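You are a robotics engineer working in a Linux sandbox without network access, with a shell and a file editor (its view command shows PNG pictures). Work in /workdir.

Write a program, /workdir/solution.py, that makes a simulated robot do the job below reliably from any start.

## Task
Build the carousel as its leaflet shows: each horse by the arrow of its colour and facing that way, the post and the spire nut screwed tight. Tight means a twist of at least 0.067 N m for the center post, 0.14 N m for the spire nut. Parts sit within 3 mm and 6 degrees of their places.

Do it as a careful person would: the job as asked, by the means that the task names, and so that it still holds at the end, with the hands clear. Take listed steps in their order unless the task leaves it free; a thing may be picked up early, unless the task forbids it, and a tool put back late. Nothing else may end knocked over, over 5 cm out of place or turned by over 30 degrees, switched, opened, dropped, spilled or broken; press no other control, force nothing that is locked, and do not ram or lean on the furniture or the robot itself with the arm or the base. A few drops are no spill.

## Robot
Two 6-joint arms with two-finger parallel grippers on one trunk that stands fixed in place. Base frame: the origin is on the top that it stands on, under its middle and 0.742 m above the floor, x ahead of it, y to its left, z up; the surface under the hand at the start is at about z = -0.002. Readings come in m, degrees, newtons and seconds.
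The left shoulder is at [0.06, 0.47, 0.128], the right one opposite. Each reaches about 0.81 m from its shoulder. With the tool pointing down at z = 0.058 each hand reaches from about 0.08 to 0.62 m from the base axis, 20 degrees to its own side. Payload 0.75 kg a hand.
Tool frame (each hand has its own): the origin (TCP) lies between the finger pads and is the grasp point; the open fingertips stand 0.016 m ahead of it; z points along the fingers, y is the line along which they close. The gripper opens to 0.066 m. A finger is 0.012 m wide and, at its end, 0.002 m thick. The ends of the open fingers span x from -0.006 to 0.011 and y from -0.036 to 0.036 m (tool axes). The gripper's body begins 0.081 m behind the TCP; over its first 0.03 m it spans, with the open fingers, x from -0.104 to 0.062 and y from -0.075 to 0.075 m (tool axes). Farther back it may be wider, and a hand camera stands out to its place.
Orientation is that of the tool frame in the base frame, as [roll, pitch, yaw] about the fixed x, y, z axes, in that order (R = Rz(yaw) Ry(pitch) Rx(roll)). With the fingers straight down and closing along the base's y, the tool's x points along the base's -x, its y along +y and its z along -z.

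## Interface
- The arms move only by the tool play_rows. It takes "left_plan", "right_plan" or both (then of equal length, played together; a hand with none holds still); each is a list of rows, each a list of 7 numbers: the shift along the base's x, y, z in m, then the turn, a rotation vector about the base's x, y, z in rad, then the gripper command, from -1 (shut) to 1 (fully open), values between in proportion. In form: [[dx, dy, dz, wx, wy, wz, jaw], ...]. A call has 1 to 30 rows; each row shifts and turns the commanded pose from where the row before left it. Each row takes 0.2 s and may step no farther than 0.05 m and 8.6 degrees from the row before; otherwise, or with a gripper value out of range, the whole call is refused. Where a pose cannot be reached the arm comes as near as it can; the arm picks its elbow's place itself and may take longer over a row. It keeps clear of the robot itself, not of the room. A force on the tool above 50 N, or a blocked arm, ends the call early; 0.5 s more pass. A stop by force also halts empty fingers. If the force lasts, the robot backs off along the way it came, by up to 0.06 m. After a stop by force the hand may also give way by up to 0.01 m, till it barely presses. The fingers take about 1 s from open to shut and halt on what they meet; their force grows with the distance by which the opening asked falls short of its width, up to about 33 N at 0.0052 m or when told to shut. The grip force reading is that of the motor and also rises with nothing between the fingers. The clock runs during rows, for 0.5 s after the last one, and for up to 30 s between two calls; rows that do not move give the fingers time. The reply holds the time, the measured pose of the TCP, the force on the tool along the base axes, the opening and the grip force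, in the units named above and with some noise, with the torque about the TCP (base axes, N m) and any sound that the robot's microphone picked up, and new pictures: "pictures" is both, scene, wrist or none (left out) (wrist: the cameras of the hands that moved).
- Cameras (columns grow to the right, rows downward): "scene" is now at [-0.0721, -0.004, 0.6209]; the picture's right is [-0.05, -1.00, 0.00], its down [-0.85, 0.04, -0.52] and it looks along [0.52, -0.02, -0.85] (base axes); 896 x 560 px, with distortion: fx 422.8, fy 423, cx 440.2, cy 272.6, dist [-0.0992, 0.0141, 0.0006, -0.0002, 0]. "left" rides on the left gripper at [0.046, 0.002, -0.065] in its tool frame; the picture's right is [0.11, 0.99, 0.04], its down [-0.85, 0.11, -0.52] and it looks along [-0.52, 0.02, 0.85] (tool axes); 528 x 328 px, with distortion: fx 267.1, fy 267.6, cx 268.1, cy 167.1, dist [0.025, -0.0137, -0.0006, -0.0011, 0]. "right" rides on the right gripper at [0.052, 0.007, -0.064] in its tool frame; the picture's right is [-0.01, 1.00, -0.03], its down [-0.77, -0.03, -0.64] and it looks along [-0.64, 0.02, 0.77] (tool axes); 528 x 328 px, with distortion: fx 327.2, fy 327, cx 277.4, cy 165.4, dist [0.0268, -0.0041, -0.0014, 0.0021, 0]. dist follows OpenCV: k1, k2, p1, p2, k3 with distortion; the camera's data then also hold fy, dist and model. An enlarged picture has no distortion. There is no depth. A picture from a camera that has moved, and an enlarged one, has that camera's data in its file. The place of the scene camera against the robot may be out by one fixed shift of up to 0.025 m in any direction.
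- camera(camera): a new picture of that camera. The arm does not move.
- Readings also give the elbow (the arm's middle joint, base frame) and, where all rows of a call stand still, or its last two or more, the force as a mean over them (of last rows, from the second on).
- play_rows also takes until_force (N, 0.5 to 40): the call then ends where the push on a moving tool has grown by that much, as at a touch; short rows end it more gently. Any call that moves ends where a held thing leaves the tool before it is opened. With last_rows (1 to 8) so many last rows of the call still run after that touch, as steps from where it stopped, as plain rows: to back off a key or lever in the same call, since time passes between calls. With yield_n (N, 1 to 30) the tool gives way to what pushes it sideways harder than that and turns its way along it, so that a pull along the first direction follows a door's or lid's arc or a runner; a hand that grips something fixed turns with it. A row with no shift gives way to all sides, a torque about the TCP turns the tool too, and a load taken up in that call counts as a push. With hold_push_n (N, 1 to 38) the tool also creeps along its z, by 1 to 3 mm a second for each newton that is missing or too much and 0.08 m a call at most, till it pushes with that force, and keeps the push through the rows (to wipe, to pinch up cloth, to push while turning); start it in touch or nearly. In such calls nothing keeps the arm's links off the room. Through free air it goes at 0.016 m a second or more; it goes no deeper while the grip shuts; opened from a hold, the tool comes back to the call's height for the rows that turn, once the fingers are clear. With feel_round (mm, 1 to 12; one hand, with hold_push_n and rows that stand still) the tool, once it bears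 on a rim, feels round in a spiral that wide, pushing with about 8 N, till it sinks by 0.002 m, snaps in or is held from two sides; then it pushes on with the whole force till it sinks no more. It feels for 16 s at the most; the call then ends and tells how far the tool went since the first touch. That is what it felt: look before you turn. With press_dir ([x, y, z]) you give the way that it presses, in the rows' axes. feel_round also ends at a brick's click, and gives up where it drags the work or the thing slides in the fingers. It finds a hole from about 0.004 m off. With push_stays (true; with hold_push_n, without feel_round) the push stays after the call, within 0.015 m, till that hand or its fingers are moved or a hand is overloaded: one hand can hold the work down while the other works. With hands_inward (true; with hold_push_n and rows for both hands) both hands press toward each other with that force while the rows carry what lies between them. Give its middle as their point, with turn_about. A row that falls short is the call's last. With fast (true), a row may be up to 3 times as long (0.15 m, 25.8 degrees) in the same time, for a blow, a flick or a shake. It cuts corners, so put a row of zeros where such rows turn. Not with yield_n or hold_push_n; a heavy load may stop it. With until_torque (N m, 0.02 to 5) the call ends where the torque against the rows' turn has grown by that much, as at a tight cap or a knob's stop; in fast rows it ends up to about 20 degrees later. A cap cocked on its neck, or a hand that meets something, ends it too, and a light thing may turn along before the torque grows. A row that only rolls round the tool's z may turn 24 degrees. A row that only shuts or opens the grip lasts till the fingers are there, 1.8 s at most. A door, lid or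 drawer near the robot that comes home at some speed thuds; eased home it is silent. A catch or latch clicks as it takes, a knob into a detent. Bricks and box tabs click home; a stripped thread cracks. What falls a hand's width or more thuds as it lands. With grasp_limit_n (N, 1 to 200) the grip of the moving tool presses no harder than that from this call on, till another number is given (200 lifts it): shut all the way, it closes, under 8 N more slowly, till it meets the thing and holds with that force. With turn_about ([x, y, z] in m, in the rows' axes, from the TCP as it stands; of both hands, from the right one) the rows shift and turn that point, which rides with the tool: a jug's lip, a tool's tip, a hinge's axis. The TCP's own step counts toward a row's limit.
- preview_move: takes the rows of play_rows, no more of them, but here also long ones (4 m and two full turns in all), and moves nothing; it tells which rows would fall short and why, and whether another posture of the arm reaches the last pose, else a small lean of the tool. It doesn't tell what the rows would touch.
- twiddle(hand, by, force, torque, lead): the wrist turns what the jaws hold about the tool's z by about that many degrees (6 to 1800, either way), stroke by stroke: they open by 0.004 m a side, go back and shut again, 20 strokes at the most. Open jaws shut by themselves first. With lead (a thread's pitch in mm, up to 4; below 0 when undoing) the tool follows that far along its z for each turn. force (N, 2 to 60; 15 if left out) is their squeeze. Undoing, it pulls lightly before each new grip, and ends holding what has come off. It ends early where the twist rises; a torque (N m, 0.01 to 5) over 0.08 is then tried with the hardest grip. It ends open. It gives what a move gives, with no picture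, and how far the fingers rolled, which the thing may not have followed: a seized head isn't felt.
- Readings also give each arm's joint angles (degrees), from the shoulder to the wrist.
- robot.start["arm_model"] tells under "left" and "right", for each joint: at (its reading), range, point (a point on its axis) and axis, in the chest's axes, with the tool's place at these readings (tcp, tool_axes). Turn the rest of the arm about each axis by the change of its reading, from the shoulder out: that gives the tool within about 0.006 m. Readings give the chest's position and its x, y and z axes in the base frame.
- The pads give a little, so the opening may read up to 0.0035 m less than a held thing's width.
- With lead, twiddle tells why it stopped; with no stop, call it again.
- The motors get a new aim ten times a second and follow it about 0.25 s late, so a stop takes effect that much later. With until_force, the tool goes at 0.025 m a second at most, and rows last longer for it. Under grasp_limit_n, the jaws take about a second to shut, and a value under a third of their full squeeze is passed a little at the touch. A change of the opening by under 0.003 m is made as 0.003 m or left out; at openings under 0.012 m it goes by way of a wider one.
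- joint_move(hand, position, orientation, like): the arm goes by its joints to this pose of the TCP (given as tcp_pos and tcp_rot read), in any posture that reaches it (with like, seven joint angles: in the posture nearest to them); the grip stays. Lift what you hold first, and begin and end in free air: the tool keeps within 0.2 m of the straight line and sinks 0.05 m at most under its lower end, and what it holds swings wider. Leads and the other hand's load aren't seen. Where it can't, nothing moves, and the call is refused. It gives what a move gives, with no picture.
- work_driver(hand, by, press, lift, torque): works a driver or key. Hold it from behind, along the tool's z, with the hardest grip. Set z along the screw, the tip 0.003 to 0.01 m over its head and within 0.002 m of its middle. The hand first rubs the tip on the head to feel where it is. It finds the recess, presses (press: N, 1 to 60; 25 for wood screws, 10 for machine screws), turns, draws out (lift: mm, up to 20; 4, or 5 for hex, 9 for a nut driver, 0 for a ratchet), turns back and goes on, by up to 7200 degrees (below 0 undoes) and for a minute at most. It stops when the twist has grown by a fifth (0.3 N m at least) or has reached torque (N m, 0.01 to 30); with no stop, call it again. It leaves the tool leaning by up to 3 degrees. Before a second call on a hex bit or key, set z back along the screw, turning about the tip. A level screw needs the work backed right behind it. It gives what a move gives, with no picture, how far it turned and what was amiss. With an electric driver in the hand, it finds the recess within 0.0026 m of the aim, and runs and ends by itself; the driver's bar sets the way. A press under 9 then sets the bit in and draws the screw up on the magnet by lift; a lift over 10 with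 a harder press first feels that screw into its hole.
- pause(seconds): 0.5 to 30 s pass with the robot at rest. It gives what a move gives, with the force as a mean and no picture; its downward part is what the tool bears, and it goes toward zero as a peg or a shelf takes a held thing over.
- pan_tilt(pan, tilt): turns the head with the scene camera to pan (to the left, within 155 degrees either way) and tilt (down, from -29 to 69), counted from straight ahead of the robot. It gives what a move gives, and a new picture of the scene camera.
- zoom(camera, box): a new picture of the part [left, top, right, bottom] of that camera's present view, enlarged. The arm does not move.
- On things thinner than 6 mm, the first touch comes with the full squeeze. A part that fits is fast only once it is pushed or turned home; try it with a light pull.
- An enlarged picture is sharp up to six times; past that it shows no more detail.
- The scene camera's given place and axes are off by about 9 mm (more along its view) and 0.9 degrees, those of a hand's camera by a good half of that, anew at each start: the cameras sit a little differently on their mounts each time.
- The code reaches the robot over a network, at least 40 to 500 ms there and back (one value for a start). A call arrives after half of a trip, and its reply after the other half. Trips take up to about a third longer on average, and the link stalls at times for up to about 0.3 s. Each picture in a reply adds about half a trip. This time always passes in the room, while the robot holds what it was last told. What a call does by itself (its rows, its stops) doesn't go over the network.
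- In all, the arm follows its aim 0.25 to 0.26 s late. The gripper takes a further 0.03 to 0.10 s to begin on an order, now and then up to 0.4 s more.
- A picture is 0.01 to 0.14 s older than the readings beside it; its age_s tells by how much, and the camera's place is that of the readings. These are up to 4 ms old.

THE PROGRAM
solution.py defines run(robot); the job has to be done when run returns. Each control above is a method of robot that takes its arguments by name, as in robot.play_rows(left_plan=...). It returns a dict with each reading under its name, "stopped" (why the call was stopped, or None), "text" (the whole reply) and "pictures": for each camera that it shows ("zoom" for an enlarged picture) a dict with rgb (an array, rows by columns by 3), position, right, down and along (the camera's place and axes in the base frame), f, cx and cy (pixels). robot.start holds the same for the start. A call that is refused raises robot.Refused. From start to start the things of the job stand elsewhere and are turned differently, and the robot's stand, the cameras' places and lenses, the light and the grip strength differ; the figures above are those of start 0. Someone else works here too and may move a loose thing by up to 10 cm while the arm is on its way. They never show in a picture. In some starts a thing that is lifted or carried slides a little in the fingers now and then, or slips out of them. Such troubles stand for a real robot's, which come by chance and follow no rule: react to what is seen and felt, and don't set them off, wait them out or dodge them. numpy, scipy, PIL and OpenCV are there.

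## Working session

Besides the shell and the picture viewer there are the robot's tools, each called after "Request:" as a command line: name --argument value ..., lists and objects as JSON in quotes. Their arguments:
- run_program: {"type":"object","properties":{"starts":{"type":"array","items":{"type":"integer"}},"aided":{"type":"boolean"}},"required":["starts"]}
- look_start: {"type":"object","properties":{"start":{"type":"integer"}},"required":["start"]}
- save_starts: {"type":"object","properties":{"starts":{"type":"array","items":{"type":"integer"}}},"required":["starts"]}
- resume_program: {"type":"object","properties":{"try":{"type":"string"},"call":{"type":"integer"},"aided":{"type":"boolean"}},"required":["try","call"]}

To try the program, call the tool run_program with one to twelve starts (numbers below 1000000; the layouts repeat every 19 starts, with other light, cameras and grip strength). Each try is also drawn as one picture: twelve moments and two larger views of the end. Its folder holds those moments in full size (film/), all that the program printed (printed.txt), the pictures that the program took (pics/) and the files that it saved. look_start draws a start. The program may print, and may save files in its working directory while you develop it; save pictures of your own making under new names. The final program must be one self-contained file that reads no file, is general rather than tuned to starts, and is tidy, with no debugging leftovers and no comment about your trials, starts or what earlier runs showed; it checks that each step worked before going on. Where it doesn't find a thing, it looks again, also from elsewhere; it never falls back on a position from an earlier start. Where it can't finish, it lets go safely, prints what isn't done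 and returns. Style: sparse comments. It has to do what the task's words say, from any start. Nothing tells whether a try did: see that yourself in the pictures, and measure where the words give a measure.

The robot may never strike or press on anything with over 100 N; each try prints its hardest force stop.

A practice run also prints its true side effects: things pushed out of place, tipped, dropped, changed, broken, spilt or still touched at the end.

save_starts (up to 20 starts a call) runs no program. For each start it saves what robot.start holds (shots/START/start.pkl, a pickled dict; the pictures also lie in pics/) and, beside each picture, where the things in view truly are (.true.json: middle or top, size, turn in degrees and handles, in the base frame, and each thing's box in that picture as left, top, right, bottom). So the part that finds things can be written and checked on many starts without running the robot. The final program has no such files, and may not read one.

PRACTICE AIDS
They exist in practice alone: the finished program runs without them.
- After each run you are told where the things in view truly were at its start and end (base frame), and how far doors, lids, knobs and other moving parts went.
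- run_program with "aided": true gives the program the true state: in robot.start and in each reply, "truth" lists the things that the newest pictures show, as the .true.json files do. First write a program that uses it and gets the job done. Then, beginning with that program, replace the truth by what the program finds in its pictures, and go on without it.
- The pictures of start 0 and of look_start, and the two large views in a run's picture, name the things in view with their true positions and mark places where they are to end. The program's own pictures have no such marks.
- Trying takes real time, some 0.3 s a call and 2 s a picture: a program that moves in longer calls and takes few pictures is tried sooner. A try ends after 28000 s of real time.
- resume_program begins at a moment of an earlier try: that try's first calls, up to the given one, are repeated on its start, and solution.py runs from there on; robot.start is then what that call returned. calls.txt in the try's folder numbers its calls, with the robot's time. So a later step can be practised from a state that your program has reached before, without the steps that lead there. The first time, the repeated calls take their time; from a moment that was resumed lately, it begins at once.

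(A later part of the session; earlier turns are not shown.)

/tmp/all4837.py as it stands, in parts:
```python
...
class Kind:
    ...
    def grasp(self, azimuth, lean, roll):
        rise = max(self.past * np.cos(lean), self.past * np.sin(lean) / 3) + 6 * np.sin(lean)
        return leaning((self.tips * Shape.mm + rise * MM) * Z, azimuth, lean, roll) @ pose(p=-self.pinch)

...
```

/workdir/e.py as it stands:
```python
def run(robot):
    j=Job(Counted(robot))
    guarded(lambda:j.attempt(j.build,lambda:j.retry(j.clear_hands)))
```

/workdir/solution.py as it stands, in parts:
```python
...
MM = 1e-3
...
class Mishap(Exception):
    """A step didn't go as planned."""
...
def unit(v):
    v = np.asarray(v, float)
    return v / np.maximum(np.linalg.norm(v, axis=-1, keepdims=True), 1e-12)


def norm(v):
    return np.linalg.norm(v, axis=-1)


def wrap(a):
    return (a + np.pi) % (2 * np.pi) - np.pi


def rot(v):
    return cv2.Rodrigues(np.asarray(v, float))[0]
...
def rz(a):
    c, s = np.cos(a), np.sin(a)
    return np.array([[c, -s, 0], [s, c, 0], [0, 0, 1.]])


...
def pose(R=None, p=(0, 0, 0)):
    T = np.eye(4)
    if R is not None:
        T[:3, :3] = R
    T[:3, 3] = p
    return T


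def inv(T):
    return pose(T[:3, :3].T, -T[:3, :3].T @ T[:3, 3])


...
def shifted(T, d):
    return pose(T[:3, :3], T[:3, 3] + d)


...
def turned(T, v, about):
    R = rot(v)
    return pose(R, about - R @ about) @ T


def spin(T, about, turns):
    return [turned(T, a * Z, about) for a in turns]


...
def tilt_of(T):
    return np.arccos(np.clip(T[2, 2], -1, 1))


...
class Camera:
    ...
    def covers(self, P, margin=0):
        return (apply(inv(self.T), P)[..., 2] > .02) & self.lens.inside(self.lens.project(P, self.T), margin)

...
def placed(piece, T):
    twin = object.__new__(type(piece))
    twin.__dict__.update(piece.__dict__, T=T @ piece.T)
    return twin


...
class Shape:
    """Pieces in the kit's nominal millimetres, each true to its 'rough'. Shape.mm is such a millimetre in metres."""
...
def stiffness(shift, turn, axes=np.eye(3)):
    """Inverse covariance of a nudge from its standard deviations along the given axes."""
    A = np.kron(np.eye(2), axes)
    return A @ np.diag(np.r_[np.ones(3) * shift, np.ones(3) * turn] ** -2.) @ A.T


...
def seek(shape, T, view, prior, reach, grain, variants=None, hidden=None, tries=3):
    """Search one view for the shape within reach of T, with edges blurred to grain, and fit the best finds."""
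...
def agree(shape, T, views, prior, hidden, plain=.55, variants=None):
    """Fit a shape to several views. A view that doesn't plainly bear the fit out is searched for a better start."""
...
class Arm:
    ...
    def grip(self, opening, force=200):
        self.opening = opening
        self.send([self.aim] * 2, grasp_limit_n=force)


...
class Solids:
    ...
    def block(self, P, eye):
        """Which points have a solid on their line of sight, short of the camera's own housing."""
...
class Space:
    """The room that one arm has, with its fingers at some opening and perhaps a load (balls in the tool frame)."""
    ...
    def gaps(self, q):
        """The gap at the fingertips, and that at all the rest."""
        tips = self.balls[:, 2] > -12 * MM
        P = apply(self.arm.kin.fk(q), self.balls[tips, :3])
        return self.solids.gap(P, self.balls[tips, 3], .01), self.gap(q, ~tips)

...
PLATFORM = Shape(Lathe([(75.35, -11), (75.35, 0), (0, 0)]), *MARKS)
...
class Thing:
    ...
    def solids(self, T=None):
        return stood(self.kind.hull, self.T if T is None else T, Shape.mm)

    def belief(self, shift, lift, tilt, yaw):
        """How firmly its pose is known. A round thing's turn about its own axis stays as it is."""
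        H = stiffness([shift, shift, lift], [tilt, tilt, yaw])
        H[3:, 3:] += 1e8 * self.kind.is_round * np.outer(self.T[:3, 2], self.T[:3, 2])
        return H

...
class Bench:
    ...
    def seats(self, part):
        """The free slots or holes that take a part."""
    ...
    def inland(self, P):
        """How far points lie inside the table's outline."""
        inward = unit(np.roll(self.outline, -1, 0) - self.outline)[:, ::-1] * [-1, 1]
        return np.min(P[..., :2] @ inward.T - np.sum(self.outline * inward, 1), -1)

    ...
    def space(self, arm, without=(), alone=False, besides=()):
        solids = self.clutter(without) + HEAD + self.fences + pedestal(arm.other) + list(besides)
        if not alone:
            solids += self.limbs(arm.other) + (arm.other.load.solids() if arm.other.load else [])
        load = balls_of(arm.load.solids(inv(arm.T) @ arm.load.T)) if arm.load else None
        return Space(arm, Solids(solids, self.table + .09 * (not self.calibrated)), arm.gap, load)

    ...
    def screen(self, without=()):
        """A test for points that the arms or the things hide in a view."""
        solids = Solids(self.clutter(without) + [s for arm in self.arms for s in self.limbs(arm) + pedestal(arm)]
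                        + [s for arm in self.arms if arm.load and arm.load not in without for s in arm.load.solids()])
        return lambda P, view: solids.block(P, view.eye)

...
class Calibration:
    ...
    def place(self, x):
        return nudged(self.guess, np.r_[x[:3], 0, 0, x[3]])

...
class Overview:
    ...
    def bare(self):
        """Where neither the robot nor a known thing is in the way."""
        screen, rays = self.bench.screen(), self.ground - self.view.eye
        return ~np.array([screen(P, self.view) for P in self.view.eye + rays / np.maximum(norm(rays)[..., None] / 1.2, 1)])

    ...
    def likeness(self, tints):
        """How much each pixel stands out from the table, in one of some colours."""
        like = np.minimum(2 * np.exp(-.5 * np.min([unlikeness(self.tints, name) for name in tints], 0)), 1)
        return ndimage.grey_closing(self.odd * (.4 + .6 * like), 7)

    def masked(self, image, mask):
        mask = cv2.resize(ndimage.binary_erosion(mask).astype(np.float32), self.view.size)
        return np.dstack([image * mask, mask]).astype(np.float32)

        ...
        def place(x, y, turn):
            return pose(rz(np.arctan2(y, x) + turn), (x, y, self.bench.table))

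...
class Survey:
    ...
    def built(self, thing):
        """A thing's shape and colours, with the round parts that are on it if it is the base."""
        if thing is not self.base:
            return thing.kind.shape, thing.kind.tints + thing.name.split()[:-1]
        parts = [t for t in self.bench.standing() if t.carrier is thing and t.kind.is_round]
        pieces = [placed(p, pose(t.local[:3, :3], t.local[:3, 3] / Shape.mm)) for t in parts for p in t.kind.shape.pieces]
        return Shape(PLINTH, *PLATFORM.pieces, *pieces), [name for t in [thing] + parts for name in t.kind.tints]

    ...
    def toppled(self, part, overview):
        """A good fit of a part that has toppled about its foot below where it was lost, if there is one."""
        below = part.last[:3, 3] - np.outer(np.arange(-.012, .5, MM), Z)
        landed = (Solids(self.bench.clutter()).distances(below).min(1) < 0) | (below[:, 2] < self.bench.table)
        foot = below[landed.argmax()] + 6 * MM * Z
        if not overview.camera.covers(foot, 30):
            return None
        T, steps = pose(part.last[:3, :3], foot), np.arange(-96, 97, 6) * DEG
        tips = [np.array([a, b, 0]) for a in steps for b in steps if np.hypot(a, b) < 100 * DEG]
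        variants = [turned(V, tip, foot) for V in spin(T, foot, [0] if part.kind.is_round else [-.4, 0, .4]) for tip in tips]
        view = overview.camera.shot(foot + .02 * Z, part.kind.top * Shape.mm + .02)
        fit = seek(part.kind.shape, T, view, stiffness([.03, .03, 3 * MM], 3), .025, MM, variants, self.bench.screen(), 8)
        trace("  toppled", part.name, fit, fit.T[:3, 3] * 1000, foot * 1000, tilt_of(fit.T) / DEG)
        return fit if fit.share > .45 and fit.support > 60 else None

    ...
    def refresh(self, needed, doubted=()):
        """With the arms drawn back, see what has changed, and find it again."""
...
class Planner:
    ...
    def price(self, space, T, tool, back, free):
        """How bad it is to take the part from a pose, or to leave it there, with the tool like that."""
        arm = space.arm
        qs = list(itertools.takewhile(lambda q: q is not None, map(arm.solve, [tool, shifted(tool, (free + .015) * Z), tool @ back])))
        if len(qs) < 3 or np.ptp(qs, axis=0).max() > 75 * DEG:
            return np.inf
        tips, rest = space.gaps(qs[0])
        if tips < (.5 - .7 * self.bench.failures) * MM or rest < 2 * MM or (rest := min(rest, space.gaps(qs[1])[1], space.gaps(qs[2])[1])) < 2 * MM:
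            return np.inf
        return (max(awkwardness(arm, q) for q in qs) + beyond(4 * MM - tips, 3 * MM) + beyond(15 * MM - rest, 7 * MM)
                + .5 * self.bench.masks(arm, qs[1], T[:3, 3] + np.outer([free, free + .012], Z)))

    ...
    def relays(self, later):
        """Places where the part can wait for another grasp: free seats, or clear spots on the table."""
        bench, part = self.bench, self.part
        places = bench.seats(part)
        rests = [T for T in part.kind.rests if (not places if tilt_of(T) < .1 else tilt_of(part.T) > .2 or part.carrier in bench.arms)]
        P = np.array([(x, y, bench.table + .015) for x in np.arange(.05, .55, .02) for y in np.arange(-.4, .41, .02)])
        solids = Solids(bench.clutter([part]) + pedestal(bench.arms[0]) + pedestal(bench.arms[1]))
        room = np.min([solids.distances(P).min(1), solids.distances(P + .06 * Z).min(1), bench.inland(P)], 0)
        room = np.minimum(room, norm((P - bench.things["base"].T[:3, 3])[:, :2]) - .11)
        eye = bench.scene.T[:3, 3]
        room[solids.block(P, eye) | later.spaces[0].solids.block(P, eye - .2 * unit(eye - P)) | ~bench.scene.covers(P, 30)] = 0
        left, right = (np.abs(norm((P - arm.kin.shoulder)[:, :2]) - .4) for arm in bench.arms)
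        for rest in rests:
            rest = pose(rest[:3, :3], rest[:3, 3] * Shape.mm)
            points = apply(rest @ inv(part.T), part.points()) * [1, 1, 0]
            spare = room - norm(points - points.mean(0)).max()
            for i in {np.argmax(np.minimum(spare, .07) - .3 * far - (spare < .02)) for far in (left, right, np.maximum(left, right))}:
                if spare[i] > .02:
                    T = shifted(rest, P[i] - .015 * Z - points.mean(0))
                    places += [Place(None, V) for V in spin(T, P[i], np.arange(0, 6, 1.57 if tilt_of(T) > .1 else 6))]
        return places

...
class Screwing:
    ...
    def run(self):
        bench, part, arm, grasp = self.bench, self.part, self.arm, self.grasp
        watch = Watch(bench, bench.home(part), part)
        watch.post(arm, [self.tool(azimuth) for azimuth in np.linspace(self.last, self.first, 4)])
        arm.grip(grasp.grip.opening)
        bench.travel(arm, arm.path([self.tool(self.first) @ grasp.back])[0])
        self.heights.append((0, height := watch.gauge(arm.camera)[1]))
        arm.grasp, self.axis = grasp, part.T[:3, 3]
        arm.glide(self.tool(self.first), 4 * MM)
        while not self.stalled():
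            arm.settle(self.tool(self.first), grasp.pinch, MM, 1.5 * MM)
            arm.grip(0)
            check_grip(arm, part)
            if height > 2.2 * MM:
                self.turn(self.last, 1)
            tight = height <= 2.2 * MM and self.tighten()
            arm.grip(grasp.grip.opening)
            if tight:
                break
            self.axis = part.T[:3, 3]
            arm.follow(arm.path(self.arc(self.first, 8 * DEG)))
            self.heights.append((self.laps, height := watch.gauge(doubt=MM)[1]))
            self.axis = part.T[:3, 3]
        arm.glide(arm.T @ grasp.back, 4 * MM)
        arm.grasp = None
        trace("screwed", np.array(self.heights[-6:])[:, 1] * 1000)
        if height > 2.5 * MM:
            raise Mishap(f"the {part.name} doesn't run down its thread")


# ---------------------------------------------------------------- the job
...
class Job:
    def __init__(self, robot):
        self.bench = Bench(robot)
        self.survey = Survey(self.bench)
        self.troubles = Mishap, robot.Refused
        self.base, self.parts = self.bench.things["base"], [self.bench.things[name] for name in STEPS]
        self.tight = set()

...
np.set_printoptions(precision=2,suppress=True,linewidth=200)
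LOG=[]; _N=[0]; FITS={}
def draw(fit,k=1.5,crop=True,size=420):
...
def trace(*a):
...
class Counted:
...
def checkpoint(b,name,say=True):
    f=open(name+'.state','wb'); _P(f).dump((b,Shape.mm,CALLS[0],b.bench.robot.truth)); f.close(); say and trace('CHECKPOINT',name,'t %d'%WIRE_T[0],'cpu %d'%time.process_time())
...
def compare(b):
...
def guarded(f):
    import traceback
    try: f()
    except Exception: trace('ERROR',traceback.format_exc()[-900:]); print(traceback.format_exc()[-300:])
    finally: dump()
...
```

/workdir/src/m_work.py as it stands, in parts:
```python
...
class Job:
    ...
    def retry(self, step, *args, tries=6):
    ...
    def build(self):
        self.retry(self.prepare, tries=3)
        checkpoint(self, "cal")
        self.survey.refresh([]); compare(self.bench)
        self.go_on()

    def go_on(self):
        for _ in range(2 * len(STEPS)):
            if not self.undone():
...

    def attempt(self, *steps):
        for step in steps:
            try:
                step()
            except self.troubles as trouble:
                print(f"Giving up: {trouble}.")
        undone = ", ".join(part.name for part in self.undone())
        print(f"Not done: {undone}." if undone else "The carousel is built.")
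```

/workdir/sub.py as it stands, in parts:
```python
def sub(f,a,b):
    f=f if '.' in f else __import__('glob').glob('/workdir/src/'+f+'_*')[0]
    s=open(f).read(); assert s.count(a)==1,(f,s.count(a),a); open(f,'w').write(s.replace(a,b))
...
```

```bash
cd /workdir && cp -r src src45 && cat sub.py mk.sh && python3 - <<'EOF'
from sub import *
sub('k',"return fit if fit.share > .45 and fit.support > 60 else None","return fit if fit.share > .5 and fit.support > 60 else None")
sub('m','''        checkpoint(self, "cal")
        self.survey.refresh([]); compare(self.bench)
        self.go_on()

    def go_on(self):
''','''        checkpoint(self, "cal")
''')
s=open('src/m_work.py').read()
i=s.index('    def attempt(self, *steps):')
s=s[:i].rstrip()+'''


def run(robot):
    job = Job(robot)
    for step in (job.build, lambda: job.retry(job.clear_hands)):
        try:
            step()
        except job.troubles as trouble:
            print(f"Giving up: {trouble}.")
    undone = ", ".join(part.name for part in job.undone())
    print(f"Not done: {undone}." if undone else "The carousel is built.")
'''
open('src/m_work.py','w').write(s)
EOF
cat > e_full.py <<'EOF'
_run=run
def run(robot):
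    guarded(lambda:_run(Counted(robot)))
EOF
cp e_full.py e.py
cat > fin.py <<'EOF'
import glob,re
DOC='''"""Builds the toy carousel: post, horses, drum, disc, canopy, collar and spire nut.

The arms are first calibrated on the marks of the platform. Things are found by their colours and measured by fitting
their edges to the pictures. Each part is set in under the eyes of the head and both hands, and checked in its place.
"""
'''
text=''.join(open(f).read() for f in sorted(glob.glob('/workdir/src/[a-w]_*.py')))
lines=[l for l in text.split('\n') if not l.strip().startswith(('trace(','checkpoint('))]
open('/workdir/solution.py','w').write(DOC+'\n'.join(lines))
EOF
python3 fin.py; python3 -c "import solution"; wc solution.py; awk 'length>120{print FILENAME":"FNR": "length}' solution.py | wc -l; grep -n -E "trace|checkpoint|compare|open\(" solution.py; which pyflakes flake8 pylint; cat undef.py | head -30
```

```text
def sub(f,a,b):
    f=f if '.' in f else __import__('glob').glob('/workdir/src/'+f+'_*')[0]
    s=open(f).read(); assert s.count(a)==1,(f,s.count(a),a); open(f,'w').write(s.replace(a,b))
def cut(f,a,z,b):
    f=f if '.' in f else __import__('glob').glob('/workdir/src/'+f+'_*')[0]
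    s=open(f).read(); i=s.index(a); j=s.index(z,i+1) if z else len(s); open(f,'w').write(s[:i]+b+s[j:])
cat src/[a-w]_*.py src/x_dev.py ${@:-e_lib.py e.py} > solution.py && python3 -c "import ast;ast.parse(open(\"solution.py\").read())"
  2240  14242 111006 solution.py
22
import ast,builtins,symtable,sys,re
s=open(sys.argv[1] if len(sys.argv)>1 else 'solution.py').read(); t=symtable.symtable(s,'s','exec'); g={x.get_name() for x in t.get_symbols() if x.is_assigned() or x.is_imported() or x.is_namespace()}
def w(t):
    for x in t.get_symbols():
        if x.is_global() and x.is_referenced() and x.get_name() not in g and not hasattr(builtins,x.get_name()): print('undefined',x.get_name(),'in',t.get_name())
        if t.get_type()=='function' and x.is_local() and not x.is_referenced() and not x.is_parameter() and x.get_name()!='_' and not any(x.get_name() in c.get_identifiers() for c in t.get_children()): print('unused local',x.get_name(),'in',t.get_name())
    for c in t.get_children(): w(c)
w(t)
print('once:',[n for n in g|set(re.findall(r'def (\w+)',s))|set(re.findall(r'self\.(\w+)',s)) if len(re.findall(r'\b'+n+r'\b',s))==1])which: no pyflakes in (/usr/local/sbin:/usr/local/bin:/usr/sbin:/usr/bin:/sbin:/bin)
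which: no flake8 in (/usr/local/sbin:/usr/local/bin:/usr/sbin:/usr/bin:/sbin:/bin)
which: no pylint in (/usr/local/sbin:/usr/local/bin:/usr/sbin:/usr/bin:/sbin:/bin)
```

```bash
cd /workdir && python3 undef.py; awk 'length>120{print FNR": "$0}' solution.py
```

```text
unused local local in depth
unused local at in home
unused local taken in seats
unused local y in limbs
unused local arrow in arrow_costs
unused local wood in arrow_costs
unused local x in arrow_costs
unused local ray in watch
unused local screen in bare
unused local apart in suggest
unused local costs in face_arrows
unused local places in face_arrows
unused local tips in toppled
unused local p in in_seats
unused local holder in search
unused local grip in __init__
unused local built in __init__
unused local own in __init__
unused local balls in __init__
unused local room in __init__
unused local space in leg_in_hand
unused local here in refuge
unused local tool in gauge
unused local laps in stalled
unused local height in stalled
unused local span in stalled
once: ['wrap']
626:         self.drag_doubts = np.array([np.diag([.3 * f, .05 * h, .05 * h, .1 * f]) ** 2 for f, h in zip(self.FRICTION, heavy)])
743:         """Go through some poses while a point of the hand presses straight down. Returns the twist on the last joint."""
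839:         d = np.array([np.where(is_round, np.sqrt(x * x + y * y), x), np.where(is_round, 0, y), z]) - self.half[..., which]
969: DISC = Shape(Lathe([(0, 0), (77.4, 0), (77.4, 16.1), (11.2, 16.1), (11.2, 33.8), (3.6, 33.8), (0, 33.8)], 1.5, rough=.2))
1163:         return [t for t in [*self.things.values(), self.leaflet] if t.found and t not in without and t.carrier not in self.arms]
1446:         return ~np.array([screen(P, self.view) for P in self.view.eye + rays / np.maximum(norm(rays)[..., None] / 1.2, 1)])
1486:         maps = self.masked(self.likeness(tints), (self.bare() | (level > bench.table)) & (bench.inland(self.ground) > 0))
1535:         pieces = [placed(p, pose(t.local[:3, :3], t.local[:3, 3] / Shape.mm)) for t in parts for p in t.kind.shape.pieces]
1571:                     variants = [shifted(V, k * (middle - view.eye)) for V in variants for k in np.linspace(-.12, .12, 9)]
1586:         variants = [turned(V, tip, foot) for V in spin(T, foot, [0] if part.kind.is_round else [-.4, 0, .4]) for tip in tips]
1588:         fit = seek(part.kind.shape, T, view, stiffness([.03, .03, 3 * MM], 3), .025, MM, variants, self.bench.screen(), 8)
1669:         fit = seek(PLATFORM, self.base.T, view, stiffness(.03, .03), .05, 2 * MM, variants, self.bench.screen([self.base]))
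1765:         self.spaces = [Space(arm, bench.space(arm, [part, *ahead], True, built).solids, grip.opening) for arm in bench.arms]
1775:         qs = list(itertools.takewhile(lambda q: q is not None, map(arm.solve, [tool, shifted(tool, (free + .015) * Z), tool @ back])))
1779:         if tips < (.5 - .7 * self.bench.failures) * MM or rest < 2 * MM or (rest := min(rest, space.gaps(qs[1])[1], space.gaps(qs[2])[1])) < 2 * MM:
1795:         rests = [T for T in part.kind.rests if (not places if tilt_of(T) < .1 else tilt_of(part.T) > .2 or part.carrier in bench.arms)]
1801:         room[solids.block(P, eye) | later.spaces[0].solids.block(P, eye - .2 * unit(eye - P)) | ~bench.scene.covers(P, 30)] = 0
1807:             for i in {np.argmax(np.minimum(spare, .07) - .3 * far - (spare < .02)) for far in (left, right, np.maximum(left, right))}:
1822:         prices = [self.price(space, place.T, place.T @ pose(rz(a)) @ inv(self.part.local), arm.grasp.back, place.free) for a in turns]
1943:     fit = agree(part.kind.shape, part.T, views, part.belief(6 * MM, play * 1.5 * MM, play * .02, .1), bench.screen([part]), 1)
2029:     It is tight when it takes well over the torque, turns the pressed base along, or stays put under the hardest grip."""
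2060:         """A stroke in short steps, cut short if the part rolls toward the pads' edge. Returns whether it is plainly tight."""
```

```bash
cd /workdir && python3 - <<'EOF'
from sub import *
sub('a','''def wrap(a):
    return (a + np.pi) % (2 * np.pi) - np.pi


''','')
sub('x','LOG=[]; _N','def wrap(a): return (a + np.pi) % (2 * np.pi) - np.pi\nLOG=[]; _N')
sub('f','''        self.drag_doubts = np.array([np.diag([.3 * f, .05 * h, .05 * h, .1 * f]) ** 2 for f, h in zip(self.FRICTION, heavy)])
''','''        self.drag_doubts = np.array([np.diag([.3 * f, .05 * h, .05 * h, .1 * f]) ** 2
                                     for f, h in zip(self.FRICTION, heavy)])
''')
sub('f','"""Go through some poses while a point of the hand presses straight down. Returns the twist on the last joint."""','"""Go through some poses while a point of the hand presses down. Returns the twist on the last joint."""')
sub('g','''        d = np.array([np.where(is_round, np.sqrt(x * x + y * y), x), np.where(is_round, 0, y), z]) - self.half[..., which]
''','''        x, y = np.where(is_round, np.sqrt(x * x + y * y), x), np.where(is_round, 0, y)
        d = np.array([x, y, z]) - self.half[..., which]
''')
sub('h','(3.6, 33.8), (0, 33.8)], 1.5, rough=.2))','(3.6, 33.8), (0, 33.8)],\n                   1.5, rough=.2))')
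sub('i','''        return [t for t in [*self.things.values(), self.leaflet] if t.found and t not in without and t.carrier not in self.arms]
''','''        things = [*self.things.values(), self.leaflet]
        return [t for t in things if t.found and t not in without and t.carrier not in self.arms]
''')
sub('k','''        return ~np.array([screen(P, self.view) for P in self.view.eye + rays / np.maximum(norm(rays)[..., None] / 1.2, 1)])
''','''        ends = self.view.eye + rays / np.maximum(norm(rays)[..., None] / 1.2, 1)
        return ~np.array([screen(P, self.view) for P in ends])
''')
sub('k','''        maps = self.masked(self.likeness(tints), (self.bare() | (level > bench.table)) & (bench.inland(self.ground) > 0))
''','''        mask = (self.bare() | (level > bench.table)) & (bench.inland(self.ground) > 0)
        maps = self.masked(self.likeness(tints), mask)
''')
sub('k','''        pieces = [placed(p, pose(t.local[:3, :3], t.local[:3, 3] / Shape.mm)) for t in parts for p in t.kind.shape.pieces]
''','''        pieces = [placed(piece, pose(t.local[:3, :3], t.local[:3, 3] / Shape.mm))
                  for t in parts for piece in t.kind.shape.pieces]
''')
sub('k','''                    variants = [shifted(V, k * (middle - view.eye)) for V in variants for k in np.linspace(-.12, .12, 9)]
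''','''                    ray = middle - view.eye
                    variants = [shifted(V, k * ray) for V in variants for k in np.linspace(-.12, .12, 9)]
''')
sub('k','''        variants = [turned(V, tip, foot) for V in spin(T, foot, [0] if part.kind.is_round else [-.4, 0, .4]) for tip in tips]
''','''        turns = spin(T, foot, [0] if part.kind.is_round else [-.4, 0, .4])
        variants, loose = [turned(V, tip, foot) for V in turns for tip in tips], stiffness([.03, .03, 3 * MM], 3)
''')
sub('k','seek(part.kind.shape, T, view, stiffness([.03, .03, 3 * MM], 3), .025,','seek(part.kind.shape, T, view, loose, .025,')
sub('k','''        fit = seek(PLATFORM, self.base.T, view, stiffness(.03, .03), .05, 2 * MM, variants, self.bench.screen([self.base]))
''','''        screen = self.bench.screen([self.base])
        fit = seek(PLATFORM, self.base.T, view, stiffness(.03, .03), .05, 2 * MM, variants, screen)
''')
sub('l','''        self.spaces = [Space(arm, bench.space(arm, [part, *ahead], True, built).solids, grip.opening) for arm in bench.arms]
''','''        self.spaces = [Space(arm, bench.space(arm, [part, *ahead], True, built).solids, grip.opening)
                       for arm in bench.arms]
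''')
sub('l','''        arm = space.arm
        qs = list(itertools.takewhile(lambda q: q is not None, map(arm.solve, [tool, shifted(tool, (free + .015) * Z), tool @ back])))
''','''        arm, poses = space.arm, [tool, shifted(tool, (free + .015) * Z), tool @ back]
        qs = list(itertools.takewhile(lambda q: q is not None, map(arm.solve, poses)))
''')
sub('l','''        if tips < (.5 - .7 * self.bench.failures) * MM or rest < 2 * MM or (rest := min(rest, space.gaps(qs[1])[1], space.gaps(qs[2])[1])) < 2 * MM:
            return np.inf
''','''        if tips < (.5 - .7 * self.bench.failures) * MM or rest < 2 * MM:
            return np.inf
        rest = min(rest, space.gaps(qs[1])[1], space.gaps(qs[2])[1])
        if rest < 2 * MM:
            return np.inf
''')
sub('l','''        places = bench.seats(part)
        rests = [T for T in part.kind.rests if (not places if tilt_of(T) < .1 else tilt_of(part.T) > .2 or part.carrier in bench.arms)]
''','''        places, may_lie = bench.seats(part), tilt_of(part.T) > .2 or part.carrier in bench.arms
        rests = [T for T in part.kind.rests if (not places if tilt_of(T) < .1 else may_lie)]
''')
sub('l','''        room[solids.block(P, eye) | later.spaces[0].solids.block(P, eye - .2 * unit(eye - P)) | ~bench.scene.covers(P, 30)] = 0
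''','''        hidden = solids.block(P, eye) | later.spaces[0].solids.block(P, eye - .2 * unit(eye - P))
        room[hidden | ~bench.scene.covers(P, 30)] = 0
''')
sub('l','''            for i in {np.argmax(np.minimum(spare, .07) - .3 * far - (spare < .02)) for far in (left, right, np.maximum(left, right))}:
''','''            merit = np.minimum(spare, .07) - (spare < .02)
            for i in {np.argmax(merit - .3 * far) for far in (left, right, np.maximum(left, right))}:
''')
sub('l','''        prices = [self.price(space, place.T, place.T @ pose(rz(a)) @ inv(self.part.local), arm.grasp.back, place.free) for a in turns]
''','''        tools = [place.T @ pose(rz(a)) @ inv(self.part.local) for a in turns]
        prices = [self.price(space, place.T, tool, arm.grasp.back, place.free) for tool in tools]
''')
sub('m','''    fit = agree(part.kind.shape, part.T, views, part.belief(6 * MM, play * 1.5 * MM, play * .02, .1), bench.screen([part]), 1)
''','''    belief = part.belief(6 * MM, play * 1.5 * MM, play * .02, .1)
    fit = agree(part.kind.shape, part.T, views, belief, bench.screen([part]), 1)
''')
sub('m','It is tight when it takes well over the torque, turns the pressed base along, or stays put under the hardest grip.','It is tight when it takes well over the torque, turns the pressed base along, or resists the hardest grip.')
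sub('m','"""A stroke in short steps, cut short if the part rolls toward the pads\' edge. Returns whether it is plainly tight."""','"""A stroke in steps, cut short if the part rolls to the pads\' edge. Returns whether it is plainly tight."""')
sub('m','self.troubles = Mishap, robot.Refused','self.troubles = Mishap, robot.Refused, ValueError, LookupError, ArithmeticError, cv2.error')
EOF
python3 -c "import numpy as np; print(np.linalg.LinAlgError.__mro__, np.__version__)"
python3 fin.py; python3 undef.py | grep -v "unused local"; awk 'length>120{print FNR": "$0}' solution.py; cp solution.py final46.py
```

```text
(<class 'numpy.linalg.LinAlgError'>, <class 'ValueError'>, <class 'Exception'>, <class 'BaseException'>, <class 'object'>) 2.3.5
once: []
```

```bash
cd /workdir && python3 - <<'EOF'
from sub import *
sub('m','''            raise Mishap(f"the {part.name} doesn't run down its thread")
''','''            raise Mishap(f"the {part.name} doesn't run down its thread")
        print(f"The {part.name} is screwed down; its last stroke took about {max(self.felt):.2f} N m.")
''')
EOF
python3 fin.py; cp solution.py final46.py; head -5 runs/044_start57/calls.txt; python3 -c "import solution"
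```

```text
1 5.0 s play_rows
2 10.0 s play_rows
3 11.1 s pan_tilt
4 11.2 s camera
5 16.8 s pan_tilt
```

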